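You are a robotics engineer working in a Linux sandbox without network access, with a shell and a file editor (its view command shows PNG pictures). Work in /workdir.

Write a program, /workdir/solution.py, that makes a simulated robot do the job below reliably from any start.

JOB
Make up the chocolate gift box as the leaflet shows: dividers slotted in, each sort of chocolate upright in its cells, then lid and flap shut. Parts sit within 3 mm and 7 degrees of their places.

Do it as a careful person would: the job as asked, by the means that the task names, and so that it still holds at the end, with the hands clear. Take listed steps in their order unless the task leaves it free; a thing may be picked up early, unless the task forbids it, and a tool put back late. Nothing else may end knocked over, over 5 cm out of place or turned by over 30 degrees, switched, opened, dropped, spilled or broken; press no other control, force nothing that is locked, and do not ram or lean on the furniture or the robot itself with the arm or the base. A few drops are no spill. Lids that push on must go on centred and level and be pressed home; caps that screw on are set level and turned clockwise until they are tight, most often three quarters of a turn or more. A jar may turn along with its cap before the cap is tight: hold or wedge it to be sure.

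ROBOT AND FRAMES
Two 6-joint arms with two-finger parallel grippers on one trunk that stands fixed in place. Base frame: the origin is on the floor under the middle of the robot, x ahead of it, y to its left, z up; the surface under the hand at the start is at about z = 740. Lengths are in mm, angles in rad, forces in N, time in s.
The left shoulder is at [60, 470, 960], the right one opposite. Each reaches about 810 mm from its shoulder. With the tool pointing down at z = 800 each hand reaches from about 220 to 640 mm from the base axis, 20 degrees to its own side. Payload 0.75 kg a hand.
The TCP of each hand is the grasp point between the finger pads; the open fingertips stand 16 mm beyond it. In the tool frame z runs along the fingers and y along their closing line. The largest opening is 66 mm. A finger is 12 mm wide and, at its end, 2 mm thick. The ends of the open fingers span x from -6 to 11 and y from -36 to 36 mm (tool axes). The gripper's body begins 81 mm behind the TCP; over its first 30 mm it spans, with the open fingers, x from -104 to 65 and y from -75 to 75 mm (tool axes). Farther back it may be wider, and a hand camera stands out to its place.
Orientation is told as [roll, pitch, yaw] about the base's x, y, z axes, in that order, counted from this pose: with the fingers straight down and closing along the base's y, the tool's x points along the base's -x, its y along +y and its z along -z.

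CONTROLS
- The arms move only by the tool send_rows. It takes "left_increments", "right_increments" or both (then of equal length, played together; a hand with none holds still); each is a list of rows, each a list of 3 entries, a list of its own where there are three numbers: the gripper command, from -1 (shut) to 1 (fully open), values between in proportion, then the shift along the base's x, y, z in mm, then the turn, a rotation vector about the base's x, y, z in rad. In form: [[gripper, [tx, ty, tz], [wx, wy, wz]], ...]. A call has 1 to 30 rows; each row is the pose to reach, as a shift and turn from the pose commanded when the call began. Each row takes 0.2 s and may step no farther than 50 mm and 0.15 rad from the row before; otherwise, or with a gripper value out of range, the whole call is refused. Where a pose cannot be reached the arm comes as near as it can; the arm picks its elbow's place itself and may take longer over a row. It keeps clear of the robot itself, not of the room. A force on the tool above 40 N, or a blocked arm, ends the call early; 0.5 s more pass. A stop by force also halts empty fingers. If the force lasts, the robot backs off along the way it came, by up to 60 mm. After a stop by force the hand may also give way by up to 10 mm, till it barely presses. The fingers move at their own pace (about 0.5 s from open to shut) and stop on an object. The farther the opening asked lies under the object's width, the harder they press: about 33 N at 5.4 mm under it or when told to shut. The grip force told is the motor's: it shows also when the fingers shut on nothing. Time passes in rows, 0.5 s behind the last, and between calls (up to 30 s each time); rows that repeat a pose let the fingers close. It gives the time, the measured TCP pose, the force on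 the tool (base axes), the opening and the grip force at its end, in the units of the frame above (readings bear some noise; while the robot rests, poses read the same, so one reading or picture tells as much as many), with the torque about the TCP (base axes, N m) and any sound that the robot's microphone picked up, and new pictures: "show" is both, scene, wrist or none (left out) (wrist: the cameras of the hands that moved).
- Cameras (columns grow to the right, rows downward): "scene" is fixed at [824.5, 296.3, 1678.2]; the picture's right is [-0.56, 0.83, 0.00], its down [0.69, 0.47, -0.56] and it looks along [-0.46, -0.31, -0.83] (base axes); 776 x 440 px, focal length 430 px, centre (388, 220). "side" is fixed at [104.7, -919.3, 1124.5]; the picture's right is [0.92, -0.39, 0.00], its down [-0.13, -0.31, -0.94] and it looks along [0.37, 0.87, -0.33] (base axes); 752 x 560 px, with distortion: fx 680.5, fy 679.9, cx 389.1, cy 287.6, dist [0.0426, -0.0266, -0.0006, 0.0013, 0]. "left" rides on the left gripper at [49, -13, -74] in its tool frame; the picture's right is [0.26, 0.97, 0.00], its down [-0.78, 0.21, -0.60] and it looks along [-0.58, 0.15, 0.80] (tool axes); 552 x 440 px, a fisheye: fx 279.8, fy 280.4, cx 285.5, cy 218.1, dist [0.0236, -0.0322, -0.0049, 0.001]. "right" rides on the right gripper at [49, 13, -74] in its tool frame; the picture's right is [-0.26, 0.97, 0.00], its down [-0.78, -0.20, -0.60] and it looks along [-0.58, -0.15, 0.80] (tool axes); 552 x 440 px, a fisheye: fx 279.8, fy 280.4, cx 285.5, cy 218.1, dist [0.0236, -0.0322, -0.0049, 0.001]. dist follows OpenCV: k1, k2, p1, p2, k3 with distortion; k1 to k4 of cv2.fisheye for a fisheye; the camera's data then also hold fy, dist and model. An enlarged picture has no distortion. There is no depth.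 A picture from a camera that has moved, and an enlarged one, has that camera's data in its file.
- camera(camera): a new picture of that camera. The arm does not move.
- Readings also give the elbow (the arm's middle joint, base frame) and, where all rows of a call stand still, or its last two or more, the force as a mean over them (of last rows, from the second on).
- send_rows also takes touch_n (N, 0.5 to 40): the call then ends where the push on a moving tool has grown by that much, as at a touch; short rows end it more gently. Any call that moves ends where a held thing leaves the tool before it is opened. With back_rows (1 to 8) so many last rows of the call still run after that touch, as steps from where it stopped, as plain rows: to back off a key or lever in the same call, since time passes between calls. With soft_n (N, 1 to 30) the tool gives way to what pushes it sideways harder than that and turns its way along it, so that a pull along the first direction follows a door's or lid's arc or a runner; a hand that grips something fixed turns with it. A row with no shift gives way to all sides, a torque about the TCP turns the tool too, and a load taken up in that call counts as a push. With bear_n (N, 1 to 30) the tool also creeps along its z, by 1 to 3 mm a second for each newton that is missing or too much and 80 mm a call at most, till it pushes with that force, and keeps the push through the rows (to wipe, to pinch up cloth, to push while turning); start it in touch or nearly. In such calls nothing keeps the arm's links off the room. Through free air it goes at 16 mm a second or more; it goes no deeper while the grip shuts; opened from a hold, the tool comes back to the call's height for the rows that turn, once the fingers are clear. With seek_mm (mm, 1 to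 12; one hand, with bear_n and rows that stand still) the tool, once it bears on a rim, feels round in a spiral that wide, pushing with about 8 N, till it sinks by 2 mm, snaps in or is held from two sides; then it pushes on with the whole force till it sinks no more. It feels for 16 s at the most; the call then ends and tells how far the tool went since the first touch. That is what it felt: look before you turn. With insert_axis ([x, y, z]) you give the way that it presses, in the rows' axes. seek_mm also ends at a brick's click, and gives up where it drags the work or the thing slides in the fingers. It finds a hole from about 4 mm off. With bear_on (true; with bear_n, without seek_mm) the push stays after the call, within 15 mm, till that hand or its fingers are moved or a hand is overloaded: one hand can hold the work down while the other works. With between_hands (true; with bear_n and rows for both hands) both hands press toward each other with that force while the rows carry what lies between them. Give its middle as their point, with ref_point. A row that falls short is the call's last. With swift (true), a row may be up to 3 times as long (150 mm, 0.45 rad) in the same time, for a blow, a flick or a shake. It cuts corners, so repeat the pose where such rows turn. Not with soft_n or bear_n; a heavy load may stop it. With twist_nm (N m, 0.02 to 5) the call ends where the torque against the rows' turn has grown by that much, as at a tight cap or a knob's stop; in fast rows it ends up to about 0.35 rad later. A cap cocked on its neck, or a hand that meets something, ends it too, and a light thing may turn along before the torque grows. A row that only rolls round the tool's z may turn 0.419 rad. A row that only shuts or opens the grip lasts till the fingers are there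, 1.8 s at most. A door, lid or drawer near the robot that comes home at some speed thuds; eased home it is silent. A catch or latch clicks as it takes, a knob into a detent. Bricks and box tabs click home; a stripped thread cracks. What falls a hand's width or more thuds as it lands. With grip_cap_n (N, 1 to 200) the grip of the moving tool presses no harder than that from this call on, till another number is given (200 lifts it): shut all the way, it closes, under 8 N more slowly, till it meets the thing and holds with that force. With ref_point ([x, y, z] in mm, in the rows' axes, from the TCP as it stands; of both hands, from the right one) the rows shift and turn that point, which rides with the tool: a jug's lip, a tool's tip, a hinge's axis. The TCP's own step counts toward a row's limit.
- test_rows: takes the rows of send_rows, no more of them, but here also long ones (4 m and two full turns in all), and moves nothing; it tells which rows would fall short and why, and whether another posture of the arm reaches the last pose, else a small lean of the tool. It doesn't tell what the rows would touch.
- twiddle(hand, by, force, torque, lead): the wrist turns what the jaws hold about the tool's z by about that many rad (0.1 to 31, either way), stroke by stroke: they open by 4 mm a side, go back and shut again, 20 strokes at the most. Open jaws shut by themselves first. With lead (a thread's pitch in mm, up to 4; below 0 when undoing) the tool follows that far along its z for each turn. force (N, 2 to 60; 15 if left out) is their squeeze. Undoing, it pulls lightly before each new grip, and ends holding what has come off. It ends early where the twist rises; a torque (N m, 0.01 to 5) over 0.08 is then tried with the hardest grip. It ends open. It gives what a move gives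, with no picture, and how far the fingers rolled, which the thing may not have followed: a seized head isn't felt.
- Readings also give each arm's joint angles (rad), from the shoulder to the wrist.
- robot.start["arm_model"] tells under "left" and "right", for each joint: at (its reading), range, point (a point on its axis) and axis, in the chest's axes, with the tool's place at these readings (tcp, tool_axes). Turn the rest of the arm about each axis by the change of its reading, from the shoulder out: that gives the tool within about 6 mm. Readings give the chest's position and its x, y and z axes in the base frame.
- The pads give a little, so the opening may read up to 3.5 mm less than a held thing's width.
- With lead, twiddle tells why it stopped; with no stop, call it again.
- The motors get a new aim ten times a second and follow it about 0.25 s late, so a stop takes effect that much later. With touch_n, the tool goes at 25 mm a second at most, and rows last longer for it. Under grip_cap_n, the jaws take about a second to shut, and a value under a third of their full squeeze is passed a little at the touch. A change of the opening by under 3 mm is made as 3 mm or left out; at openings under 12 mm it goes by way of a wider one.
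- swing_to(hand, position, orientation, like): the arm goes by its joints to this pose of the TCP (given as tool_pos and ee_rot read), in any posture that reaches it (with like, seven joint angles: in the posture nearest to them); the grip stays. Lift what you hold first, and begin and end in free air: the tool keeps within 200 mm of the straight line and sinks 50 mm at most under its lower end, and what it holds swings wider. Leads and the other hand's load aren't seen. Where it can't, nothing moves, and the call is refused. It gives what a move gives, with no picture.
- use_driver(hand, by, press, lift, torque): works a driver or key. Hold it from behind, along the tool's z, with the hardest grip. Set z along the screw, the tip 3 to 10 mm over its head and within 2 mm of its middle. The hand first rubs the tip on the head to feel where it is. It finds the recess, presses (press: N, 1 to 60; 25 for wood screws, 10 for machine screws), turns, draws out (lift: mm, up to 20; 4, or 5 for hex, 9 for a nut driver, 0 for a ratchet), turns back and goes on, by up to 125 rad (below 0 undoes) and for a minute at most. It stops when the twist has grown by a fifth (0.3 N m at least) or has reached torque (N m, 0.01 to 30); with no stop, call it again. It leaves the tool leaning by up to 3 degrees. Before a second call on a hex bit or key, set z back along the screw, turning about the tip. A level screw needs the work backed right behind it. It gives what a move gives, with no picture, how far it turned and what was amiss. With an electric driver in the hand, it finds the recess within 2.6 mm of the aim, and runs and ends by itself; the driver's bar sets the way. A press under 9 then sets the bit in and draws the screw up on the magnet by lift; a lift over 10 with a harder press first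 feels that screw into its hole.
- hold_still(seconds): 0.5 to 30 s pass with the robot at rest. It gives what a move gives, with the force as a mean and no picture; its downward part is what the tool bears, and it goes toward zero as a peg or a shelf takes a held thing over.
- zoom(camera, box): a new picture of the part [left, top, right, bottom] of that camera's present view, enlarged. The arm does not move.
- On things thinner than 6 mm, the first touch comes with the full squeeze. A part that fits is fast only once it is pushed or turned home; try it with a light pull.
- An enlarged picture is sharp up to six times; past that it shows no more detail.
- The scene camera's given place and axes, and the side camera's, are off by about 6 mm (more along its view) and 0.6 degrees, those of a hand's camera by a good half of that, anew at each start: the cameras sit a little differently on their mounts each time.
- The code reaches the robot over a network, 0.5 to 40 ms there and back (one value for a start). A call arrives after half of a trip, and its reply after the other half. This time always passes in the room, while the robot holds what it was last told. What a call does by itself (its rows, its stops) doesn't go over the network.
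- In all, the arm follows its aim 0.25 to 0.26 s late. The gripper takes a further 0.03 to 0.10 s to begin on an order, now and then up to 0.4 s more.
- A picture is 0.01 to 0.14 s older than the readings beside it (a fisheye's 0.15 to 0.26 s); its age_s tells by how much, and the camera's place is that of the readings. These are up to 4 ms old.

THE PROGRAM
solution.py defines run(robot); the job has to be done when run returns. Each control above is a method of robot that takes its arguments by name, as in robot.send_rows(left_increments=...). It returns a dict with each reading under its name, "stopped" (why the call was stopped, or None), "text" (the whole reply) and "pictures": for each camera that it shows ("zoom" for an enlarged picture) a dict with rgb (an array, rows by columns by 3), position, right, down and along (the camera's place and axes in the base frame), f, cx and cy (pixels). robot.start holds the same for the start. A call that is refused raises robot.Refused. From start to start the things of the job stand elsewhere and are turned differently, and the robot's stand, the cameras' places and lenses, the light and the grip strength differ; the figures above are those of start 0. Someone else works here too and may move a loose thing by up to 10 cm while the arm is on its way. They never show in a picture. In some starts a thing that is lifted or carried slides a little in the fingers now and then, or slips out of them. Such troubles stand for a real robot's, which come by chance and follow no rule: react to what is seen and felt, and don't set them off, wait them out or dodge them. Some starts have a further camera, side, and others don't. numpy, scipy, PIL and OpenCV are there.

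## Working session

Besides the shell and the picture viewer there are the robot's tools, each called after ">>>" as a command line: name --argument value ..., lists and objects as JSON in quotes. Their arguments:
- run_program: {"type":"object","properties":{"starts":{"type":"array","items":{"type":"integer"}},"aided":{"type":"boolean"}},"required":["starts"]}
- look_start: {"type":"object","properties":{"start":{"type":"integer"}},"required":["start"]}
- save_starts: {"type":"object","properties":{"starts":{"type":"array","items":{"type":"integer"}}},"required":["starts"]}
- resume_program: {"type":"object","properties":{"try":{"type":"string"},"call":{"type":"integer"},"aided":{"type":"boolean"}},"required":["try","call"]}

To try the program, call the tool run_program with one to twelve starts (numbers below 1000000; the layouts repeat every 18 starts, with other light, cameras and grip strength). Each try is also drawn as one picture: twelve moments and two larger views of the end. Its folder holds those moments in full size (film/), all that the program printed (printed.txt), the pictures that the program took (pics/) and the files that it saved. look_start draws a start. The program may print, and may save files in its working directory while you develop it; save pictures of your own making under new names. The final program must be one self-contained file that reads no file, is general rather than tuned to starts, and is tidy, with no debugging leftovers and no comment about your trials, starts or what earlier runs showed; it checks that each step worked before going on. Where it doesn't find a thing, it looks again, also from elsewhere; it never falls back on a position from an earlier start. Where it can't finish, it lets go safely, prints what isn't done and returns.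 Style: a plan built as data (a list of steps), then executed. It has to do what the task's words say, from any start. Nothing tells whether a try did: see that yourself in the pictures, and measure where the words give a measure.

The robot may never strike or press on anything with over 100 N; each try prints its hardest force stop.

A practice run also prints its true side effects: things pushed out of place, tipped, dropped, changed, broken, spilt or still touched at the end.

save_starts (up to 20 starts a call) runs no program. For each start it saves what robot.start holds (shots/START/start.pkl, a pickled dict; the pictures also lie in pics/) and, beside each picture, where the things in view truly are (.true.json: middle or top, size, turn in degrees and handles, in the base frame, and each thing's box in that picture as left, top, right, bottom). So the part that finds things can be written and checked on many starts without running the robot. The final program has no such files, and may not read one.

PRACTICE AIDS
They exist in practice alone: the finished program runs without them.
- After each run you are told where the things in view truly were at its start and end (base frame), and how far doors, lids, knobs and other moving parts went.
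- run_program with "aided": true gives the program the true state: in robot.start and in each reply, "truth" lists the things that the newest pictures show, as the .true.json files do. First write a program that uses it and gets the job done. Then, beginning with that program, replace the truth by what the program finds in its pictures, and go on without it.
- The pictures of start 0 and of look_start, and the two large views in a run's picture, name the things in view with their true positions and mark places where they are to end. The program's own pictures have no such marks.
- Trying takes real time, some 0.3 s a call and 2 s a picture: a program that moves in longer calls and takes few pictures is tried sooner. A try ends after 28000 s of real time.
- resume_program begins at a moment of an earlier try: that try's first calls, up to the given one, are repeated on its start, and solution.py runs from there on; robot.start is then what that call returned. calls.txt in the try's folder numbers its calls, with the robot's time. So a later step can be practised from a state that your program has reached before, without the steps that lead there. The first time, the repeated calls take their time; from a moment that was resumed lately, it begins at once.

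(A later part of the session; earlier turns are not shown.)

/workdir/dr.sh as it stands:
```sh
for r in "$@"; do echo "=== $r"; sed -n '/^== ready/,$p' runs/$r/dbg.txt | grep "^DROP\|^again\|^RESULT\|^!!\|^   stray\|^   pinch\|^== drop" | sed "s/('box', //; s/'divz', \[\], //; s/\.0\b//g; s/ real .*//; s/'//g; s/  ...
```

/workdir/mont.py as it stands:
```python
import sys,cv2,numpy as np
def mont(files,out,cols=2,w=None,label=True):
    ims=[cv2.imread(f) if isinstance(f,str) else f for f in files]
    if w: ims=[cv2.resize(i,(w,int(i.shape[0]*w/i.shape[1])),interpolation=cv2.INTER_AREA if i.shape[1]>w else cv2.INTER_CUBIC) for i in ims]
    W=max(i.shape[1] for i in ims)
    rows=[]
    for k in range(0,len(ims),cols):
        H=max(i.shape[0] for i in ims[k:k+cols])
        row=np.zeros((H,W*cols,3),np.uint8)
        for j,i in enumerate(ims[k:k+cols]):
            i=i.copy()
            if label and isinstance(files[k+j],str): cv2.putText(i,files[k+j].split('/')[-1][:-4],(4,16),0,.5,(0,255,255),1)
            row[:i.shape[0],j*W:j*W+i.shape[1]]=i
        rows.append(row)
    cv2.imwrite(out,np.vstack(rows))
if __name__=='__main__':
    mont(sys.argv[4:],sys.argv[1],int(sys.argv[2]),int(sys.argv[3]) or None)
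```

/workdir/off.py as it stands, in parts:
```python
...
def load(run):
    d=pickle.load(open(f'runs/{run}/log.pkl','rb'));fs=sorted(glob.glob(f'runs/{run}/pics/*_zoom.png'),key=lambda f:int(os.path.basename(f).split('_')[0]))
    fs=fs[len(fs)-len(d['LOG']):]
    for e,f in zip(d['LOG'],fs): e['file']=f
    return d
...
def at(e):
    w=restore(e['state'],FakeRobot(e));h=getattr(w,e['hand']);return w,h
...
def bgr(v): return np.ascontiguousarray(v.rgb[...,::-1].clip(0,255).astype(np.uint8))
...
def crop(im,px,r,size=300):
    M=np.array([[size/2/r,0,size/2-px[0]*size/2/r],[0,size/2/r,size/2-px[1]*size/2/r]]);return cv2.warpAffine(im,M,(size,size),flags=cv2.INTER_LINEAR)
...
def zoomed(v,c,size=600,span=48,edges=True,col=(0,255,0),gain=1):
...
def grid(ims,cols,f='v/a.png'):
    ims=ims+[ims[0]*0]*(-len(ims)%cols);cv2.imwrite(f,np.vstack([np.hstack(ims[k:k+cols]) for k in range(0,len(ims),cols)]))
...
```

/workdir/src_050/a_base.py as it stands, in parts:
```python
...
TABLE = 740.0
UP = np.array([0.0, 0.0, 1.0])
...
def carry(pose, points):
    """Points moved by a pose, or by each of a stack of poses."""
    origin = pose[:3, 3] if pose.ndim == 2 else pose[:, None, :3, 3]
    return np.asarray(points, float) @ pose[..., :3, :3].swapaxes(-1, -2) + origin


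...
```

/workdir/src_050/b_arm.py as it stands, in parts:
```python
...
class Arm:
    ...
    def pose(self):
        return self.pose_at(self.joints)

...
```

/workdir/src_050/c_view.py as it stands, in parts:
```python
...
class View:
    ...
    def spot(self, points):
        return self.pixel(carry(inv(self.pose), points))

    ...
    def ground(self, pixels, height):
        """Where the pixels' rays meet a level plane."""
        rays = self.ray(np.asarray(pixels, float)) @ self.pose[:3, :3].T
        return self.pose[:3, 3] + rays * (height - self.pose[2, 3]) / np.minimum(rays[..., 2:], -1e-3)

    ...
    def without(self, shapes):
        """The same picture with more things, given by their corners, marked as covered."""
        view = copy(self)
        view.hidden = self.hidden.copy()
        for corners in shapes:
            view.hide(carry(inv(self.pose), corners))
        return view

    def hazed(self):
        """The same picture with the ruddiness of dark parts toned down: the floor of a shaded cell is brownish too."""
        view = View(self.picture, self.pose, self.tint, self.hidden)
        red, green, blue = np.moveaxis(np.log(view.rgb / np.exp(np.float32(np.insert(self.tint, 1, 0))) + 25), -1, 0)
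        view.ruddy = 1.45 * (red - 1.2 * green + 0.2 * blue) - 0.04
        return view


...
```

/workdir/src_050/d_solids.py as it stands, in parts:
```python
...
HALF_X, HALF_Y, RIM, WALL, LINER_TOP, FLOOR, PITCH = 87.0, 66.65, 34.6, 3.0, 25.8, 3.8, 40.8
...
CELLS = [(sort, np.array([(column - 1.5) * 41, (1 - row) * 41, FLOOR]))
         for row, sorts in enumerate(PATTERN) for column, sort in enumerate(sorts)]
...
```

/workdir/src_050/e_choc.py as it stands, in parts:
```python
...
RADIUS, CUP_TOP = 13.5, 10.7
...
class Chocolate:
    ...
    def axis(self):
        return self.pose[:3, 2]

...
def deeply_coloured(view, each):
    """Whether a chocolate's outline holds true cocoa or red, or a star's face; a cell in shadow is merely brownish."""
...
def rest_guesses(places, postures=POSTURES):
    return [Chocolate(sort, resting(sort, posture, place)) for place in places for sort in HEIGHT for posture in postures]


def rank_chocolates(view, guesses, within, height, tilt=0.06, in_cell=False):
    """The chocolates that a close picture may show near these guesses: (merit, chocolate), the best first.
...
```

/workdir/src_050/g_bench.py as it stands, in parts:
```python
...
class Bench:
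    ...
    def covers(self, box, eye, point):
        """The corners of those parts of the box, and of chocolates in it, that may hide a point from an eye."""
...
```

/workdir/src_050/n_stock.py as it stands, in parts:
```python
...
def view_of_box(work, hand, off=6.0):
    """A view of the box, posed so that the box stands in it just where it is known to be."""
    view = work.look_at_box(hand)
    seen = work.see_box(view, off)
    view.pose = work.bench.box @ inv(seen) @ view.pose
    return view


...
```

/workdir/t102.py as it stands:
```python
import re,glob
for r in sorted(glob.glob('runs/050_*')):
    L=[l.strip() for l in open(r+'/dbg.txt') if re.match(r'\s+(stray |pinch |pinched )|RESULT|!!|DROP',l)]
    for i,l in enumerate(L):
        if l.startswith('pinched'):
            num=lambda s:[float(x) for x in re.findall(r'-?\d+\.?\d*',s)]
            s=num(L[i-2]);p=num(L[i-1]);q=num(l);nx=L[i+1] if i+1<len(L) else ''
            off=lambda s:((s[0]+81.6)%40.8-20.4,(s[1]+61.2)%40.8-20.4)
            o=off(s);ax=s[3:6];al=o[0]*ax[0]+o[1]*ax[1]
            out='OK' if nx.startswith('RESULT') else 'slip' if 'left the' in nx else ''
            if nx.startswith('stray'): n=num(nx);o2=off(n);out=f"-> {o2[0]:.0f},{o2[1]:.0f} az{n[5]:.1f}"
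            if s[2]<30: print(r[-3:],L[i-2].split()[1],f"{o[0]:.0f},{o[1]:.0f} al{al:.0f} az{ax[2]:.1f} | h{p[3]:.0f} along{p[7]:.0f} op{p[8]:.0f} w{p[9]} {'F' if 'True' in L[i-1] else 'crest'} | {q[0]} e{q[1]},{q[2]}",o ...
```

>>> run_program --starts '[301,224,305,307,312,313]' --aided true

```text
start 301: the program ran to its end; ended at 1272 s after 587 calls; force stops 0; side effects: chocolates sweet is still touched; picture: runs/051_start301/film.png
truly, at the start (base frame, mm): chocolate gift box middle [368.0, 20.0, 757.0], turned -40.0 degrees; long divider middle [494.0, 324.0, 766.0], turned -84.0 degrees; long divider middle [452.0, 320.0, 766.0], turned -84.0 degrees; short divider middle [410.0, 315.0, 766.0], turned -84.0 degrees; short divider middle [368.0, 311.0, 766.0], turned -84.0 degrees; short divider middle [327.0, 307.0, 766.0], turned -84.0 degrees; foiled chocolate middle [400.0, -239.0, 768.0], turned -90.0 degrees; star chocolate middle [272.0, -287.0, 752.0], turned -108.0 degrees; nut chocolate middle [350.0, -396.0, 767.0], turned -146.0 degrees; star chocolate middle [299.0, -198.0, 767.0], turned -169.0 degrees; nut chocolate middle [464.0, -177.0, 767.0], turned -90.0 degrees; foiled chocolate middle [538.0, -363.0, 753.0], turned -89.0 degrees; foiled chocolate middle [453.0, -377.0, 768.0], turned -163.0 degrees; nut chocolate middle [382.0, -295.0, 767.0], turned -98.0 degrees; star chocolate middle [262.0, -364.0, 753.0], turned -99.0 degrees; nut chocolate middle [538.0, -232.0, 753.0], turned -90.0 degrees
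truly, at the end (base frame, mm): chocolate gift box middle [322.0, 23.0, 757.0], turned -36.0 degrees; long divider middle [310.0, 7.0, 755.0], turned -36.0 degrees; long divider middle [333.0, 40.0, 755.0], turned -36.0 degrees; short divider middle [289.0, 46.0, 755.0], turned -126.0 degrees; short divider middle [322.0, 23.0, 755.0], turned -126.0 degrees; short divider middle [355.0, -1.0, 755.0], turned 54.0 degrees; foiled chocolate middle [400.0, -239.0, 768.0], turned -90.0 degrees; star chocolate middle [272.0, -287.0, 752.0], turned -108.0 degrees; nut chocolate middle [350.0, -396.0, 767.0], turned -146.0 degrees; star chocolate middle [367.0, 47.0, 756.0], turned 136.0 degrees; nut chocolate middle [306.0, 42.0, 800.0], turned -38.0 degrees; foiled chocolate middle [538.0, -363.0, 753.0], turned -89.0 degrees; foiled chocolate middle [453.0, -377.0, 768.0], turned -163.0 degrees; nut chocolate middle [382.0, -295.0, 767.0], turned -98.0 degrees; star chocolate middle [262.0, -364.0, 753.0], turned -99.0 degrees; nut chocolate middle [538.0, -232.0, 753.0], turned -90.0 degrees

start 224: the program ran to its end; ended at 1504 s after 672 calls; force stops 0; side effects: chocolates sweet is still touched; picture: runs/051_start224/film.png
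truly, at the start (base frame, mm): chocolate gift box middle [402.0, 124.0, 757.0], turned 48.0 degrees; long divider middle [529.0, 446.0, 766.0], turned -84.0 degrees; long divider middle [487.0, 441.0, 766.0], turned -84.0 degrees; short divider middle [445.0, 437.0, 766.0], turned -84.0 degrees; short divider middle [403.0, 433.0, 766.0], turned -84.0 degrees; short divider middle [362.0, 429.0, 766.0], turned -84.0 degrees; foiled chocolate middle [508.0, -94.0, 768.0], turned -161.0 degrees; star chocolate middle [531.0, -261.0, 767.0], turned -179.0 degrees; nut chocolate middle [576.0, -263.0, 752.0], turned 145.0 degrees; star chocolate middle [475.0, -348.0, 753.0], turned 175.0 degrees; nut chocolate middle [558.0, -77.0, 767.0], turned 38.0 degrees; foiled chocolate middle [320.0, -257.0, 753.0], turned -32.0 degrees; foiled chocolate middle [587.0, -210.0, 753.0], turned 63.0 degrees; nut chocolate middle [548.0, -148.0, 767.0], turned -82.0 degrees; star chocolate middle [468.0, -234.0, 767.0], turned 12.0 degrees; nut chocolate middle [403.0, -7.0, 753.0], turned 7.0 degrees
truly, at the end (base frame, mm): chocolate gift box middle [342.0, 111.0, 757.0], turned -27.0 degrees; long divider middle [333.0, 93.0, 755.0], turned -27.0 degrees; long divider middle [351.0, 129.0, 755.0], turned -27.0 degrees; short divider middle [306.0, 129.0, 755.0], turned -117.0 degrees; short divider middle [342.0, 111.0, 755.0], turned -117.0 degrees; short divider middle [378.0, 92.0, 755.0], turned -117.0 degrees; foiled chocolate middle [508.0, -94.0, 768.0], turned -161.0 degrees; star chocolate middle [531.0, -261.0, 767.0], turned -179.0 degrees; nut chocolate middle [576.0, -263.0, 752.0], turned 145.0 degrees; star chocolate middle [475.0, -348.0, 753.0], turned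 175.0 degrees; nut chocolate middle [558.0, -77.0, 767.0], turned 38.0 degrees; foiled chocolate middle [320.0, -257.0, 753.0], turned -32.0 degrees; foiled chocolate middle [587.0, -210.0, 753.0], turned 63.0 degrees; nut chocolate middle [548.0, -148.0, 767.0], turned -82.0 degrees; star chocolate middle [468.0, -234.0, 767.0], turned 12.0 degrees; nut chocolate middle [426.0, -5.0, 754.0], turned -175.0 degrees

start 305: the program ran to its end; ended at 1338 s after 613 calls; force stops 0; side effects: none; picture: runs/051_start305/film.png
truly, at the start (base frame, mm): chocolate gift box middle [384.0, 78.0, 757.0], turned -71.0 degrees; long divider middle [490.0, 353.0, 766.0], turned -100.0 degrees; long divider middle [449.0, 361.0, 766.0], turned -100.0 degrees; short divider middle [408.0, 368.0, 766.0], turned -100.0 degrees; short divider middle [366.0, 376.0, 766.0], turned -100.0 degrees; short divider middle [325.0, 384.0, 766.0], turned -100.0 degrees; foiled chocolate middle [236.0, -133.0, 753.0], turned 135.0 degrees; star chocolate middle [272.0, -248.0, 752.0], turned 118.0 degrees; nut chocolate middle [490.0, -328.0, 767.0], turned 161.0 degrees; star chocolate middle [427.0, -44.0, 753.0], turned 16.0 degrees; nut chocolate middle [505.0, -100.0, 767.0], turned -132.0 degrees; foiled chocolate middle [528.0, -190.0, 753.0], turned 8.0 degrees; foiled chocolate middle [453.0, -270.0, 768.0], turned 88.0 degrees; nut chocolate middle [584.0, -269.0, 752.0], turned -10.0 degrees; star chocolate middle [360.0, -254.0, 767.0], turned 119.0 degrees; nut chocolate middle [417.0, -178.0, 767.0], turned -8.0 degrees
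truly, at the end (base frame, mm): chocolate gift box middle [334.0, 32.0, 757.0], turned -30.0 degrees; long divider middle [324.0, 14.0, 755.0], turned -30.0 degrees; long divider middle [344.0, 49.0, 755.0], turned -30.0 degrees; short divider middle [299.0, 52.0, 755.0], turned -120.0 degrees; short divider middle [334.0, 32.0, 755.0], turned -120.0 degrees; short divider middle [369.0, 12.0, 755.0], turned -120.0 degrees; foiled chocolate middle [316.0, -124.0, 769.0], turned 1.0 degrees; star chocolate middle [272.0, -248.0, 752.0], turned 118.0 degrees; nut chocolate middle [490.0, -328.0, 767.0], turned 161.0 degrees; star chocolate middle [427.0, -44.0, 753.0], turned 16.0 degrees; nut chocolate middle [373.0, 61.0, 756.0], turned -130.0 degrees; foiled chocolate middle [528.0, -190.0, 753.0], turned 8.0 degrees; foiled chocolate middle [453.0, -270.0, 768.0], turned 88.0 degrees; nut chocolate middle [584.0, -269.0, 752.0], turned -10.0 degrees; star chocolate middle [360.0, -254.0, 767.0], turned 119.0 degrees; nut chocolate middle [294.0, 9.0, 757.0], turned 42.0 degrees
draw the box near: the box isn't where it was

start 307: the program ran to its end; ended at 1279 s after 559 calls; force stops 0; side effects: chocolates sweet is still touched; picture: runs/051_start307/film.png
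truly, at the start (base frame, mm): chocolate gift box middle [395.0, 68.0, 757.0], turned 39.0 degrees; long divider middle [489.0, 336.0, 766.0], turned -87.0 degrees; long divider middle [447.0, 334.0, 766.0], turned -87.0 degrees; short divider middle [405.0, 331.0, 766.0], turned -87.0 degrees; short divider middle [363.0, 329.0, 766.0], turned -87.0 degrees; short divider middle [321.0, 326.0, 766.0], turned -87.0 degrees; foiled chocolate middle [469.0, -172.0, 768.0], turned -134.0 degrees; star chocolate middle [291.0, -282.0, 767.0], turned -54.0 degrees; nut chocolate middle [250.0, -331.0, 752.0], turned -154.0 degrees; star chocolate middle [324.0, -105.0, 767.0], turned -47.0 degrees; nut chocolate middle [436.0, -376.0, 753.0], turned 179.0 degrees; foiled chocolate middle [388.0, -277.0, 768.0], turned -32.0 degrees; foiled chocolate middle [294.0, -334.0, 768.0], turned -4.0 degrees; nut chocolate middle [443.0, -249.0, 767.0], turned -56.0 degrees; star chocolate middle [509.0, -328.0, 767.0], turned 39.0 degrees; nut chocolate middle [266.0, -160.0, 753.0], turned 89.0 degrees
truly, at the end (base frame, mm): chocolate gift box middle [324.0, 57.0, 757.0], turned -26.0 degrees; long divider middle [315.0, 39.0, 755.0], turned -26.0 degrees; long divider middle [333.0, 75.0, 755.0], turned -26.0 degrees; short divider middle [288.0, 75.0, 755.0], turned -116.0 degrees; short divider middle [324.0, 57.0, 755.0], turned 64.0 degrees; short divider middle [360.0, 39.0, 755.0], turned 64.0 degrees; foiled chocolate middle [469.0, -172.0, 768.0], turned -134.0 degrees; star chocolate middle [291.0, -282.0, 767.0], turned -54.0 degrees; nut chocolate middle [250.0, -331.0, 752.0], turned -154.0 degrees; star chocolate middle [325.0, 104.0, 756.0], turned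 45.0 degrees; nut chocolate middle [436.0, -376.0, 753.0], turned 179.0 degrees; foiled chocolate middle [388.0, -277.0, 768.0], turned -32.0 degrees; foiled chocolate middle [294.0, -334.0, 768.0], turned -4.0 degrees; nut chocolate middle [443.0, -249.0, 767.0], turned -56.0 degrees; star chocolate middle [509.0, -328.0, 767.0], turned 39.0 degrees; nut chocolate middle [266.0, -160.0, 753.0], turned 89.0 degrees

start 312: the program ran to its end; ended at 1676 s after 769 calls; force stops 0; side effects: chocolates sweet is still touched; picture: runs/051_start312/film.png
truly, at the start (base frame, mm): chocolate gift box middle [401.0, 5.0, 757.0], turned -65.0 degrees; long divider middle [482.0, 292.0, 766.0], turned -83.0 degrees; long divider middle [440.0, 286.0, 766.0], turned -83.0 degrees; short divider middle [398.0, 281.0, 766.0], turned -83.0 degrees; short divider middle [357.0, 276.0, 766.0], turned -83.0 degrees; short divider middle [315.0, 270.0, 766.0], turned -83.0 degrees; foiled chocolate middle [272.0, -275.0, 753.0], turned 86.0 degrees; star chocolate middle [508.0, -322.0, 767.0], turned 17.0 degrees; nut chocolate middle [397.0, -309.0, 767.0], turned 155.0 degrees; star chocolate middle [405.0, -240.0, 767.0], turned 1.0 degrees; nut chocolate middle [501.0, -136.0, 767.0], turned 123.0 degrees; foiled chocolate middle [400.0, -363.0, 768.0], turned -90.0 degrees; foiled chocolate middle [464.0, -363.0, 768.0], turned -90.0 degrees; nut chocolate middle [267.0, -371.0, 752.0], turned -47.0 degrees; star chocolate middle [445.0, -285.0, 767.0], turned -167.0 degrees; nut chocolate middle [389.0, -443.0, 753.0], turned 178.0 degrees
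truly, at the end (base frame, mm): chocolate gift box middle [335.0, 15.0, 757.0], turned -22.0 degrees; long divider middle [328.0, -3.0, 755.0], turned -22.0 degrees; long divider middle [343.0, 34.0, 755.0], turned -22.0 degrees; short divider middle [335.0, 15.0, 755.0], turned -112.0 degrees; short divider middle [298.0, 30.0, 755.0], turned 68.0 degrees; short divider middle [373.0, 0.0, 755.0], turned 68.0 degrees; foiled chocolate middle [272.0, -275.0, 753.0], turned 86.0 degrees; star chocolate middle [508.0, -322.0, 767.0], turned 17.0 degrees; nut chocolate middle [397.0, -309.0, 767.0], turned 155.0 degrees; star chocolate middle [405.0, -240.0, 767.0], turned 1.0 degrees; nut chocolate middle [370.0, 44.0, 756.0], turned -168.0 degrees; foiled chocolate middle [400.0, -363.0, 768.0], turned -90.0 degrees; foiled chocolate middle [464.0, -363.0, 768.0], turned -90.0 degrees; nut chocolate middle [267.0, -371.0, 752.0], turned -47.0 degrees; star chocolate middle [445.0, -285.0, 767.0], turned -167.0 degrees; nut chocolate middle [389.0, -443.0, 753.0], turned 178.0 degrees

start 313: the program ran to its end; ended at 1055 s after 510 calls; force stops 0; side effects: none; picture: runs/051_start313/film.png
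truly, at the start (base frame, mm): chocolate gift box middle [411.0, 27.0, 757.0], turned -92.0 degrees; long divider middle [539.0, 335.0, 766.0], turned -66.0 degrees; long divider middle [501.0, 318.0, 766.0], turned -66.0 degrees; short divider middle [463.0, 301.0, 766.0], turned -66.0 degrees; short divider middle [424.0, 284.0, 766.0], turned -66.0 degrees; short divider middle [386.0, 267.0, 766.0], turned -66.0 degrees; foiled chocolate middle [531.0, -444.0, 754.0], turned 176.0 degrees; star chocolate middle [366.0, -371.0, 767.0], turned 128.0 degrees; nut chocolate middle [355.0, -286.0, 767.0], turned -92.0 degrees; star chocolate middle [488.0, -63.0, 752.0], turned -157.0 degrees; nut chocolate middle [559.0, -180.0, 767.0], turned 143.0 degrees; foiled chocolate middle [314.0, -336.0, 753.0], turned 82.0 degrees; foiled chocolate middle [596.0, -358.0, 753.0], turned -90.0 degrees; nut chocolate middle [520.0, -357.0, 767.0], turned 107.0 degrees; star chocolate middle [458.0, -298.0, 767.0], turned -93.0 degrees; nut chocolate middle [413.0, -217.0, 767.0], turned -102.0 degrees
truly, at the end (base frame, mm): chocolate gift box middle [367.0, -26.0, 765.0], turned -40.0 degrees; long divider middle [354.0, -42.0, 765.0], turned -40.0 degrees; long divider middle [380.0, -11.0, 760.0], turned -40.0 degrees; short divider middle [336.0, 0.0, 763.0], turned -130.0 degrees; short divider middle [367.0, -26.0, 763.0], turned -130.0 degrees; short divider middle [398.0, -52.0, 763.0], turned -130.0 degrees; foiled chocolate middle [531.0, -444.0, 754.0], turned 176.0 degrees; star chocolate middle [366.0, -371.0, 767.0], turned 128.0 degrees; nut chocolate middle [440.0, -28.0, 760.0], turned -131.0 degrees; star chocolate middle [488.0, -63.0, 752.0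], turned -157.0 degrees; nut chocolate middle [559.0, -180.0, 767.0], turned 143.0 degrees; foiled chocolate middle [314.0, -336.0, 753.0], turned 82.0 degrees; foiled chocolate middle [596.0, -358.0, 753.0], turned -90.0 degrees; nut chocolate middle [520.0, -357.0, 767.0], turned 107.0 degrees; star chocolate middle [458.0, -298.0, 767.0], turned -93.0 degrees; nut chocolate middle [403.0, -7.0, 759.0], turned -12.0 degrees
pack chocolate 1: the star chocolate isn't where it was
```

```bash
cd /workdir && cat > ds.sh <<'E'
for r in "$@"; do echo "=== $r"; bash dr.sh $r | awk '/^DROP/{if(s)print s; s=$2" "$3" "; n=split($0,a,"\\[\\("); s=s a[2]; p=0} /^ stray /{p++} /^!!/{s=s" {"substr($0,4,40)"}"} /^RESULT/{s=s" -> "$3" "$4" "$5" looks "p} END{print s}' | cut -c1-260; done
E
bash ds.sh 051_start{301,224,305,307,312,313}
```

```text
=== 051_start301
0 star sta, [-63, 4, 17], 96)]) -> picked at 0 looks 2
1 star sta, [18, 46, 16], 180)]) -> no stray; packed looks 0
2 nut sta, [19, 46, 16], 180), (nut, [61, 0, 18], 90)]) -> picked at 0 looks 1
3 nut sta, [19, 46, 16], 180), (nut, [-18, -39, 17], 90)]) -> picked at 0 looks 1
4 nut sta, [19, 45, 16], 180), (nut, [70, -43, 17], 90)]) -> picked at 0 looks 1
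5 nut sta, [19, 45, 16], 180), (nut, [-58, -6, 16], 180)]) -> picked at 0 looks 1
6 nut sta, [19, 46, 16], 180), (nut, [-56, 0, 18], 90)]) -> picked at 0 looks 1
7 nut sta, [19, 46, 16], 180), (nut, [-55, 4, 18], 90)]) -> picked at 0 looks 2
8 nut sta, [19, 45, 16], 180), (nut, [-13, 6, 17], 90)]) {the left arm stopped: stopped in row 4 (} -> picked at 1 looks 3
=== 051_start224
0 star  {the left arm stopped: stopped in row 3 (} -> picked at 1 looks 2
1 star  -> picked at 0 looks 1
2 nut  {the left arm stopped: stopped in row 4 (} -> picked at 1 looks 3
3 star  -> picked at 0 looks 2
4 nut  -> picked at 0 looks 1
5 nut  -> picked at 0 looks 2
6 star  -> picked at 0 looks 1
7 nut  -> picked at 0 looks 1
8 star  -> picked at 0 looks 2
=== 051_start305
0 nut nut, [20, 47, 43], 18)]) -> picked at 0 looks 1
1 nut nut, [15, -45, 16], 0)]) -> picked at 0 looks 2
2 nut nut, [-58, 39, 18], 87)]) -> picked at 0 looks 1
3 nut nut, [-56, -46, 17], 87)]) -> picked at 0 looks 1
4 nut nut, [17, -42, 16], 0)]) -> picked at 0 looks 2
5 nut nut, [-17, -40, 18], 86)]) {the right arm stopped: stopped in row 9 } {the right arm stopped: stopped in row 3 } {the left arm stopped: stopped in row 4 (} -> FAILED [334, 32, looks 4
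=== 051_start307
0 foil sta, [-34, 39, 16], 0)]) -> picked at 0 looks 1
1 foil sta, [-34, 39, 16], 0)]) -> picked at 0 looks 1
2 foil sta, [-34, 39, 16], 0)]) -> picked at 0 looks 1
3 foil sta, [-34, 39, 16], 0)]) -> picked at 0 looks 1
4 foil sta, [-34, 40, 16], 0)]) -> picked at 0 looks 1
5 foil sta, [-35, 40, 16], 0)]) -> picked at 0 looks 1
6 foil sta, [-34, 40, 16], 0)]) -> picked at 0 looks 3
7 foil sta, [-34, 40, 16], 0)]) -> picked at 0 looks 1
8 foil sta, [-35, 40, 16], 0)]) -> picked at 0 looks 2
=== 051_start312
0 foil  -> picked at 0 looks 1
1 foil nut, [29, 39, 16], 0)]) -> picked at 0 looks 1
2 foil nut, [29, 38, 16], 0)]) -> picked at 0 looks 1
3 foil nut, [29, 37, 16], 0)]) {the left arm stopped: stopped in row 4 (} {the foil chocolate cant be pinched pic 1} -> picked at 2 looks 9
4 foil  -> picked at 0 looks 1
5 foil nut, [30, 39, 16], 0)]) {the left arm stopped: stopped in row 4 (} -> picked at 1 looks 3
6 foil  -> picked at 0 looks 2
7 foil  {the left arm stopped: stopped in row 4 (} -> picked at 1 looks 2
8 foil  -> picked at 0 looks 2
=== 051_start313
0 foil  -> picked at 0 looks 1
1 foil  -> no stray; packed looks 0
2 nut nut, [64, 38, 18], 90)]) {the box isnt where it was pic 141} {the box isnt where it was pic 142} -> picked at 2 looks 3
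3 foil nut, [56, 33, 19], 7)]) {the box isnt where it was pic 148} {the box isnt where it was pic 149} {the right arm cant reach there pic 152} -> FAILED [367, -26, looks 1
```

```bash
cd /workdir && bash dr.sh 051_start301 | grep -A3 "^DROP [123]" | cut -c1-140; bash dr.sh 051_start313 | sed -n '7,40p' | cut -c1-140;  bash dr.sh 051_start305 | sed -n '/^DROP 5/,$p' | cut -c1-160
```

```text
DROP 1 star [349, 21, 757], [(sta, [18, 46, 16], 180)])
 strays
RESULT 1 no stray; packed 1 1 [349, 21, 757], [(sta, [18, 46, 16], 180)])
== drop2 call 376 pic 115 t 753.1
DROP 2 nut [349, 21, 757], [(sta, [19, 46, 16], 180), (nut, [61, 0, 18], 90)])
 strays nut[61. 2. 16.]179
 stray nut [61.1 0.3 17.3] [ 1. -0.1 -0.1] [(nut , [401, -9, 758], 90)]
 pinch 3 right [ 0.4 -0.3 6. ] [ 0. 0. -1.] along 1 26.5 23.5 True
--
DROP 3 nut [349, 21, 757], [(sta, [19, 46, 16], 180), (nut, [-18, -39, 17], 90)])
 strays nut[-19. -38. 17.]83
 stray nut [-19. -37.6 17.4] [ 0.9 -0.4 0. ] [(nut , [313, -1, 757], 90)]
 pinch 2.6 right [-2.7 -1.4 7.5] [ 0. 0. -1.] along 1 28 24 True
 pinched 25.2 True [2.1 1.4 0. ]
RESULT 0 picked at 0 [329, -9, 757], [])
== drop1 call 422 pic 133 t 812.8
DROP 1 foil [329, -9, 757], [])
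 strays
RESULT 1 no stray; packed 1 2 [329, -9, 757], [])
== drop2 call 438 pic 136 t 855.7
DROP 2 nut [329, -9, 757], [(nut, [64, 38, 18], 90)])
 strays nut[69. 45. 17.]91
 stray nut [64.7 43.5 17.3] [ 1. -0.1 0. ] [(nut , [407, -6, 758], 90)]
 pinch 5.3 right [-0.3 -0.4 4.4] [ 0.1 0.1 -1. ] along 0 28 25.5 True
 pinched 22.6 False [3.7 3.1 0. ]
 stray nut [59.5 41.3 15.8] [-0. -0. 1.] [(nut , [403, -7, 759], 7)]
 pinch 5.4 right [-0.2 -0. 6. ] [ 0. 0. -1.] along 0 31 27 True
!! the box isnt where it was pic 141
!! the box isnt where it was pic 142
again 2 nut [367, -26, 765], divz, [765, 760, 763, 763, 763], [(nut, [54, 33, 19], 7)])
 strays foil[57. -2. 17.]2 nut[56. 39. 16.]1 star[82. 31. 39.]156
 stray foil [55.8 -2.2 17.4] [ 0. -0. 1.] []
 pinch 3.9 right [ 3. -0.4 7.5] [ 0. 0. -1.] along 0 31 27 True
 pinched 26.1 True [0.5 0.4 0. ]
RESULT 2 picked at 2 [367, -26, 765], divz, [765, 760, 763, 763, 763], [(nut, [53, 35, 19], 7)])
== drop3 call 489 pic 146 t 982.7
DROP 3 foil [367, -26, 765], divz, [765, 760, 763, 763, 763], [(nut, [56, 33, 19], 7)])
 strays nut[57. 38. 16.]1 foil[ 16. -39. 17.]86
!! the box isnt where it was pic 148
!! the box isnt where it was pic 149
again 3 foil [367, -26, 765], divz, [765, 760, 763, 763, 763], [(nut, [54, 33, 19], 7)])
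 strays nut[56. 38. 16.]1 foil[ 16. -39. 17.]89 star[91. 34. 38.]174
 stray nut [59.8 41.3 15.8] [-0. 0. 1.] [(nut , [403, -7, 759], 7)]
 pinch 6.5 right [-2.9 0.6 6. ] [ 0. 0. -1.] along 0 29.5 26.5 True
!! the right arm cant reach there pic 152
RESULT 3 FAILED [367, -26, 765], divz, [765, 760, 763, 763, 763], [(nut, [54, 34, 19], 7)])
DROP 5 nut [336, 30, 757], [(nut, [-17, -40, 18], 86)])
 strays nut[-17. -36. 16.]177
 stray nut [-16.2 -36.5 21.9] [-0.1 -0.9 -0.5] [(nut , [303, 6, 758], 86)]
 pinch 2.5 right [0. 0. 7.5] [ 0. 0. -1.] along 0 32.5 25.5 True
 pinched 0 True [2.9 2.2 0. ]
 stray nut [-20.8 -36.5 17.3] [ 1. -0.2 0.1] [(nut , [298, 10, 757], 90)]
 pinch 2.5 right [-0.4 0.3 7.5] [ 0. 0. -1.] along 1 28 24 True
 pinched 23.8 True [0.6 1.1 0. ]
!! the right arm stopped: stopped in row 9 (right hand): the held thing left the tool; the commanded pose is now the measured one pic 1
again 5 nut [334, 31, 757], [(nut, [-26, -41, 18], 90)])
 strays nut[-25. -38. 17.]81
 stray nut [-27.9 -37.5 17.3] [-1. 0.1 0.2] [(nut , [293, 11, 758], 90)]
 pinch 9.6 right [-0.6 -0.8 7.4] [ 0.1 0.1 -1. ] along 0 26.5 23.5 False
 pinched 21 True [1.4 1.2 0. ]
!! the right arm stopped: stopped in row 3 (right hand): the held thing left the tool; the commanded pose is now the measured one pic 1
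again 5 nut [334, 31, 757], [(nut, [-23, -43, 17], 90)])
 strays nut[-23. -40. 17.]87
 stray nut [-24.4 -39.8 17.3] [0.3 1. 0. ] [(nut , [294, 8, 757], 90)]
 pinch 2.7 left [-0.2 -0.2 7.5] [ 0. 0. -1.] along 1 28 24 True
 pinched 22.5 True [3.1 0.1 0. ]
!! the left arm stopped: stopped in row 4 (left hand): the held thing left the tool; the commanded pose is now the measured one pic 154
RESULT 5 FAILED [334, 32, 757], [(nut, [-26, -41, 17], 90)])
```

```bash
cd /workdir && sed -i "s/runs\/050_\*/runs\/051_*/" t102.py && python3 t102.py | grep -v OK | sort -k2,2 -k10,10 -k8,8 | awk '{printf "%-78s%s", $0, (NR%2? " || ":"\n")}'; echo; python3 t102.py | grep OK | awk '{print $2,$7,$8,$10,$13}' | sort | tr '\n' ';'
```

```text
312 foil 4,-4 al4 az-0.0 | h10 along0 op24 w16.5 crest | 12.5 e2.3,4.4         || 312 foil 4,-5 al5 az-0.0 | h10 along0 op22 w16.5 crest | 13.3 e0.4,1.7 -> 4,-4 az-0.0
312 foil 3,-4 al4 az0.0 | h10 along0 op24 w17.5 crest | 16.0 e1.1,0.8 -> 3,-3 az0.0 || 312 foil 4,-4 al4 az0.0 | h10 along0 op24 w17.5 crest | 14.8 e1.0,1.3 -> 3,-3 az-0.0
312 foil 4,-5 al5 az0.0 | h10 along0 op24 w17.5 crest | 14.4 e0.6,1.5 -> 4,-5 az-0.0 || 312 foil 5,-5 al5 az0.0 | h10 along0 op24 w17.5 crest | 14.8 e0.4,1.1 -> 4,-5 az0.0
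312 foil -4,5 al-5 az-0.0 | h7 along0 op25 w22.5 crest | 22.2 e0.4,0.4 slip    || 312 foil 3,-3 al4 az-0.0 | h8 along0 op25 w22.5 crest | 19.5 e2.3,2.5 -> 2,-5 az-0.0
312 foil 3,-3 al4 az0.0 | h8 along0 op25 w22.5 crest | 23.0 e1.3,0.1 slip      || 307 foil -4,4 al5 az-0.0 | h4 along0 op30 w25.5 F | 21.9 e1.6,2.9 -> -4,3 az0.0
312 foil -2,-0 al-0 az1.0 | h8 along0 op31 w26.5 F | 24.6 e0.8,2.6 -> -0,-2 az1.0 || 307 foil 2,-5 al-2 az-0.0 | h8 along1 op28 w26.5 F | 25.5 e3.1,1.2 -> -1,0 az0.1
312 foil -1,-1 al0 az-1.0 | h8 along0 op31 w27.0 F | 25.0 e0.6,2.5 -> 0,-0 az-1.0 || 307 foil -4,3 al4 az0.0 | h8 along1 op30 w27.0 F | 25.5 e2.1,1.8 -> -3,1 az0.1
312 foil -1,-1 al-1 az0.0 | h8 along1 op30 w27.0 F | 25.4 e2.9,2.1 slip        || 312 foil -4,6 al-4 az0.0 | h8 along1 op34 w27.0 F | 8.6 e3.2,3.0 -> -4,5 az-0.0
301 nut 5,6 al-6 az-0.1 | h9 along0 op25 w21.0 crest | 19.3 e0.8,1.2 slip      || 301 nut 5,5 al-5 az0.1 | h9 along0 op26 w21.5 crest | 17.6 e3.5,3.4 -> 1,3 az0.1
305 nut -8,3 al8 az0.2 | h7 along0 op26 w23.5 crest | 21.0 e1.4,1.2 slip       || 305 nut -0,4 al-1 az0.1 | h8 along1 op28 w24.0 F | 23.8 e0.6,1.1 slip         
305 nut -4,1 al-0 az0.0 | h8 along1 op28 w24.0 F | 22.5 e3.1,0.1 slip          || 301 nut 3,5 al-5 az0.2 | h4 along0 op30 w25.5 F | 22.9 e3.1,2.1 -> -4,5 az-0.1
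305 nut 4,4 al-4 az-0.5 | h8 along0 op32 w25.5 F | 0.0 e2.9,2.2 -> -0,4 az0.1  || 313 nut 4,3 al3 az0.0 | h4 along0 op28 w25.5 F | 22.6 e3.7,3.1 -> -2,1 az1.0  
305 nut -3,1 al0 az1.0 | h6 along0 op31 w26.5 F | 26.2 e2.9,3.0 -> -5,3 az1.0  || 305 nut -5,-2 al0 az1.0 | h6 along0 op30 w26.5 F | 25.5 e2.5,6.6 -> -1,-2 az1.0
224 nut -2,-5 al0 az-1.0 | h8 along0 op30 w27.0 F | 25.0 e3.4,3.4 -> -1,-3 az-1.0 || 224 star 4,-5 al6 az-0.0 | h7 along0 op26 w22.5 crest | 21.1 e0.7,0.6 slip    
224 star 1,-1 al-1 az-0.1 | h6 along1 op30 w25.0 F | 24.5 e1.7,4.1 -> -1,0 az-0.0 || 224 star 4,2 al2 az-0.1 | h4 along1 op28 w25.0 F | 25.0 e1.3,3.0 -> -2,4 az-0.1
301 star -4,5 al5 az-0.1 | h4 along1 op26 w25.0 F | 23.3 e3.4,4.6 -> -3,4 az-0.0 || 224 star -2,4 al4 az-0.1 | h4 along0 op28 w25.5 F | 23.8 e0.3,1.1 slip        
224 star -2,-5 al0 az1.0 | h8 along0 op30 w26.5 F | 23.8 e3.4,2.4 -> -4,1 az1.0 || 
foil h4 along0 w25.5 25.0;foil h4 along0 w27.0 26.1;foil h6 along1 w27.0 26.7;foil h8 along0 w26.5 25.4;foil h8 along0 w26.5 25.5;foil h8 along0 w26.5 26.1;foil h8 along0 w27.0 26.1;foil h8 along0 w27.0 26.1;foil h8 along1 w26.5 25.7;foil h8 along1 w26.5 25.7;foil h8 along1 w26.5 26.1;foil h8 along1 w26.5 26.5;foil h8 along1 w27.0 25.2;foil h8 along1 w27.0 25.5;foil h8 along1 w27.0 25.8;foil h8 along1 w27.0 26.5;foil h9 along0 w26.5 25.4;nut h4 along0 w25.5 24.8;nut h4 along0 w25.5 24.8;nut h4 along0 w25.5 25.5;nut h6 along0 w26.5 25.4;nut h6 along0 w26.5 26.2;nut h6 along0 w26.5 26.2;nut h6 along0 w27.0 25.4;nut h6 along0 w27.0 25.6;nut h6 along1 w23.5 23.5;nut h6 along1 w23.5 23.8;nut h7 along1 w24.0 23.9;nut h8 along0 w26.5 25.0;nut h8 along0 w26.5 25.6;nut h8 along1 w24.0 23.5;nut h8 along1 w24.0 23.5;star h3 along1 w25.0 25.6;star h4 along0 w25.5 25.0;star h6 along1 w24.5 24.7;star h6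 along1 w25.0 24.7;star h8 along0 w27.0 23.9;star h8 along1 w25.0 24.5;
```

```bash
cd /workdir && cat > t100.py <<'E'
exec(open('off.py').read())
d=load(sys.argv[1]);cell=int(sys.argv[2]);ims=[]
for k in map(int,sys.argv[3:]):
    e=next(e for e in d['LOG'][k:] if 'look_into_box' in e['stack']);w,h=at(e);v=view_of_box(w,h,10).hazed();b=w.bench
    p=CELLS[cell][1]+RADIUS*UP
    middle = v.ground(v.spot(carry(b.box, p)), TABLE + FLOOR + RADIUS)
    v=v.without(b.covers(b.box, v.pose[:3, 3], middle))
    R=rank_chocolates(v, rest_guesses([middle - RADIUS * UP]), 11, .1,.05,True)
    for m,e in R[:3]:
        print(k,round(m,2),e.sort,carry(inv(b.box),e.middle),e.axis@b.box[:3,:3],deeply_coloured(v,e));ims.append(zoomed(v,e,300,60,gain=1.5))
    k_=300/(60*v.focal/norm(middle-v.pose[:3,3]));ims.append(crop(np.dstack([v.ruddy*300,v.ruddy*300,v.hidden*200]).clip(0,255).astype(np.uint8),v.spot(middle),150/k_,300))
    ims.append(crop(bgr(v),v.spot(middle),150/k_,300))
d=load('051_start313')
ims=ims+[ims[0]*0]*(-len(ims)%5)+[cv2.resize(cv2.imread(d['LOG'][k]['file']),(300,300)) for k in range(136,141)]
grid(ims,5)
E
python3 t100.py 051_start301 2 112; sed -n '/^DROP 2/,/^!!/p' runs/051_start313/dbg.txt | cut -c1-150
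```

```text
112 2.14 star [19.1 51.3 16.3] [-0.   0.1  1. ] False
112 1.98 star [19.3 51.5 16.3] [0.  0.1 1. ] False
112 1.78 star [18.  45.1 16.3] [ 0.  0. -1.] False
DROP 2 nut ('box', [329.0, -9.0, 757.0], 'divz', [], [('nut', [64, 38, 18], 90)])
   placed 0 foil [1.1 2.2] 0.32 -1.0 []
   placed 1 star [-4.2 -1. ] 0.43 -0.5 []
   placed 2 nut [-0.  -1.1] 0.87 0.97 [('nut ', [367.0, 13.0, 756.0], 0)]
   placed 3 star [-8.5  3. ] 0.49 -0.8 [('nut ', [407.0, -6.0, 758.0], 90)]
   placed 4 nut [-0.1  1.1] 0.37 -1.0 []
   placed 5 foil [1.  1.4] 0.52 -1.14 []
   placed 6 foil [-3.1 -3.2] 0.88 1.2 []
   placed 7 nut [ 6.  -8.8] 0.35 -0.88 []
   placed 8 star [ 0.4 -2.4] 0.47 -0.29 []
   placed 9 nut [6.1 3. ] 0.23 -1.06 []
   placed 10 star [ 2.1 -2.4] 0.41 -0.29 []
   placed 11 foil [-0.5 -1.2] 0.36 -1.7 []
   strays nut[69. 45. 17.]91
   stray nut [64.7 43.5 17.3] [ 1.  -0.1  0. ] [('nut ', [407.0, -6.0, 758.0], 90)]
   pinch 5.3 right [-0.3 -0.4  4.4] [ 0.1  0.1 -1. ] along 0.0 28.0 25.5 True
      settle right 1 [0.5 1.2 5.1] call 446
      settle right 3 [ 2.7  3.1 11.3] call 449
      grip right 0.0 22.6 3.5 [411.7  -6.1 780.3] call 450
   pinched 22.6 False [3.7 3.1 0. ]
      settle right 4 [ 3.1  3.6 14.1] call 454
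      grip right 25.6 25.2 25.9 [405.9  -9.4 774.4] call 455
   stray nut [59.5 41.3 15.8] [-0. -0.  1.] [('nut ', [403.0, -7.0, 759.0], 7)]
   pinch 5.4 right [-0.2 -0.   6. ] [ 0.  0. -1.] along 0.0 31.0 27.0 True
!! the box isn't where it was pic 141
```

View /workdir/v/a.png

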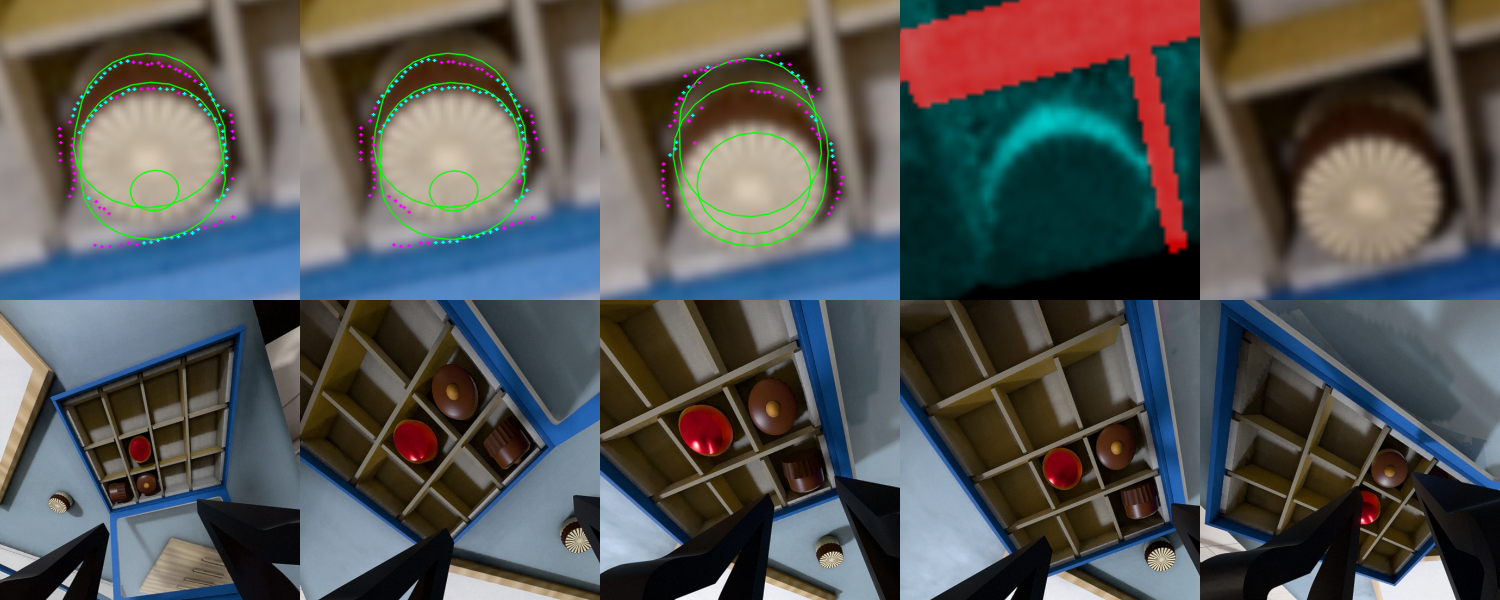

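```bash
cd /workdir && sed -n 60,175p src/b_arm.py; cat runs/051_*/dbg.txt runs/050_*/dbg.txt | grep -A0 "^      grip" | awk '$3>14 && $3<36 && $4>$3-1.2 {print int($5/2)*2}' | sort -n | uniq -c | tr '\n' ';'
```

```text
        self.band = np.array([5, 13, 6, 2, 2, 4]) * 1e-3        # half the friction band
        self.last_way = np.zeros(6)
        self.opening, self.cap, self.clicked = OPEN, 200, False
        self.note(robot.start)
        self.command, self.adrift = self.read, True             # adrift: the command is only guessed

    def note(self, reply):
        rotation = Rotation.from_euler("xyz", reply[self.name + "_ee_rot"]).as_matrix() @ tool_turn(0)
        self.read = frame(rotation, reply[self.name + "_tool_pos"])
        self.joints = inverse(self.shoulder, self.read)
        self.width = reply[self.name + "_width"]
        self.clicked |= "click" in reply.get("text", "")
        self.reply = reply

    @property
    def pose(self):
        return self.pose_at(self.joints)

    def pose_at(self, joints):
        return forward(self.shoulder, joints + self.bias)

    def joints_for(self, pose):
        return inverse(self.shoulder, pose) - self.bias

    def slack(self, pose):
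        """How far the joints stay from their limits; below zero the pose is out of reach."""
        q = self.joints_for(pose)
        return np.minimum(q - JOINT_LOW, JOINT_HIGH - q).min(-1)

    def play(self, commands, **options):
        """Sends commanded poses as rows."""
        grip = float(np.clip(2 * self.opening / OPEN - 1, -1, 1))
        while commands:
            rows = []
            for pose in commands[:30]:
                swing = turn_of(pose[:3, :3] @ self.command[:3, :3].T)
                if rows and (norm(swing) > 2.6 or norm(swing - rows[-1][2]) > 0.1495):
                    break
                rows.append([grip, (pose[:3, 3] - self.command[:3, 3]).tolist(), swing.tolist()])
            self.note(self.robot.send_rows(**{self.name + "_increments": rows}, **options))
            if self.reply["stopped"] or "out of reach" in self.reply["text"]:
                self.command, self.adrift = forward(self.shoulder, self.joints - self.sag), True
                self.last_way[:] = 0
                raise Trouble(f"the {self.name} arm stopped: {self.reply['stopped'] or 'out of reach'}")
            self.command, commands = commands[len(rows) - 1], commands[len(rows):]

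    def anchor(self):
        """In free air, sets the robot's own command to a known pose."""
        pose = forward(self.shoulder, self.joints - self.sag)
        angles = Rotation.from_matrix(pose[:3, :3] @ tool_turn(0)).as_euler("xyz")
        self.note(self.robot.swing_to(hand=self.name, position=pose[:3, 3].tolist(), orientation=angles.tolist(),
                                      like=list(self.reply[self.name + "_joint angles"])))
        self.command, self.adrift = pose, False

    def follow(self, path, learn=True, still=6e-4):
        """Runs through joint positions, each joint leading by its friction."""
        began, before = self.joints, self.joints
        commands = [self.command]
        way = np.zeros(6)
        for index, q in enumerate(path):
            way = np.where(abs(q - before) > still, np.sign(q - before), way)
            goals = [q - self.sag + way * self.band]
            if index == 0 and len(path) > 1:
                goals.insert(0, before - self.sag + 0.8 * way * self.band)
            for goal in goals:
                commands += subdivide(commands[-1], forward(self.shoulder, goal))
            before = q
        self.play(commands[1:] + commands[-1:] * 3)         # rest, as pictures lag behind the readings
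        if learn:
            missed = np.clip(self.joints - path[-1], -0.02, 0.02) * (way != 0)
            reversed_nearby = (way * self.last_way < 0) & (abs(path[-1] - began).max() < 0.1)
            wider = np.clip(self.band - 0.15 * missed * way * reversed_nearby, 0.001, 0.02) - self.band
            self.band += wider
            self.sag += np.where(abs(missed) > 0.008, 0.8, [0.6, 0.6, 0.5, 0.5, 0.25, 0.5]) * missed
        self.last_way = np.where(way != 0, way, self.last_way)

    def move(self, *goals, step=12.0, learn=True):
        """Goes along straight ways through the goals."""
        poses = [self.pose]
        for goal in goals:
            poses += subdivide(poses[-1], goal, step, step / 200)
        path = self.joints_for(np.array(poses[1:]))
        if (path < JOINT_LOW - 0.09).any() or (path > JOINT_HIGH + [0, 0.03, 0, 0, 0.07, 0.09]).any():
            raise Trouble(f"the {self.name} arm can't reach there")
        self.follow(path, learn)

    def error(self, goal):
        """How far the hand is from a pose: across the fingers, along them, and in angle."""
        six = six_of(inv(goal) @ self.pose)
        return np.array([norm(six[:2] + 20 * six[4:2:-1] * [1, -1]), abs(six[2]), norm(six[3:])])

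    def settle(self, goal, across=1.0, along=1.5, angle=0.03, tries=4):
        """Moves, then corrects until the readings agree with the goal; the later tries ask for less."""
        for tried in range(tries):
            if (self.error(goal) < np.multiply([across, along, angle], max(1, 0.6 + 0.14 * tried))).all():
                break
            self.move(goal)

    def grip(self, opening, cap=None, rows=3):
        self.opening = opening
        options = {}
        if cap is not None and cap != self.cap:
            self.cap, options = cap, {"grip_cap_n": cap}
        rest, read = forward(self.shoulder, self.joints - self.sag), self.read
        try:
            self.play(subdivide(self.command, rest) + [rest] * (rows - 1), **options)
        except Trouble:
            if "left the tool" not in str(self.reply["stopped"]):
                raise
            self.command = read                 # a thing slid away from the closing fingers, which ends a call
            self.play(subdivide(self.command, rest) + [rest] * (rows - 1))

    @property
    def stalled(self):
        """Whether the fingers press on something."""
        return self.width > self.opening + 0.7 and self.reply[self.name + "_gripper_force"] > 1.5
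    168 0;     10 2;      4 4;      2 24;
```

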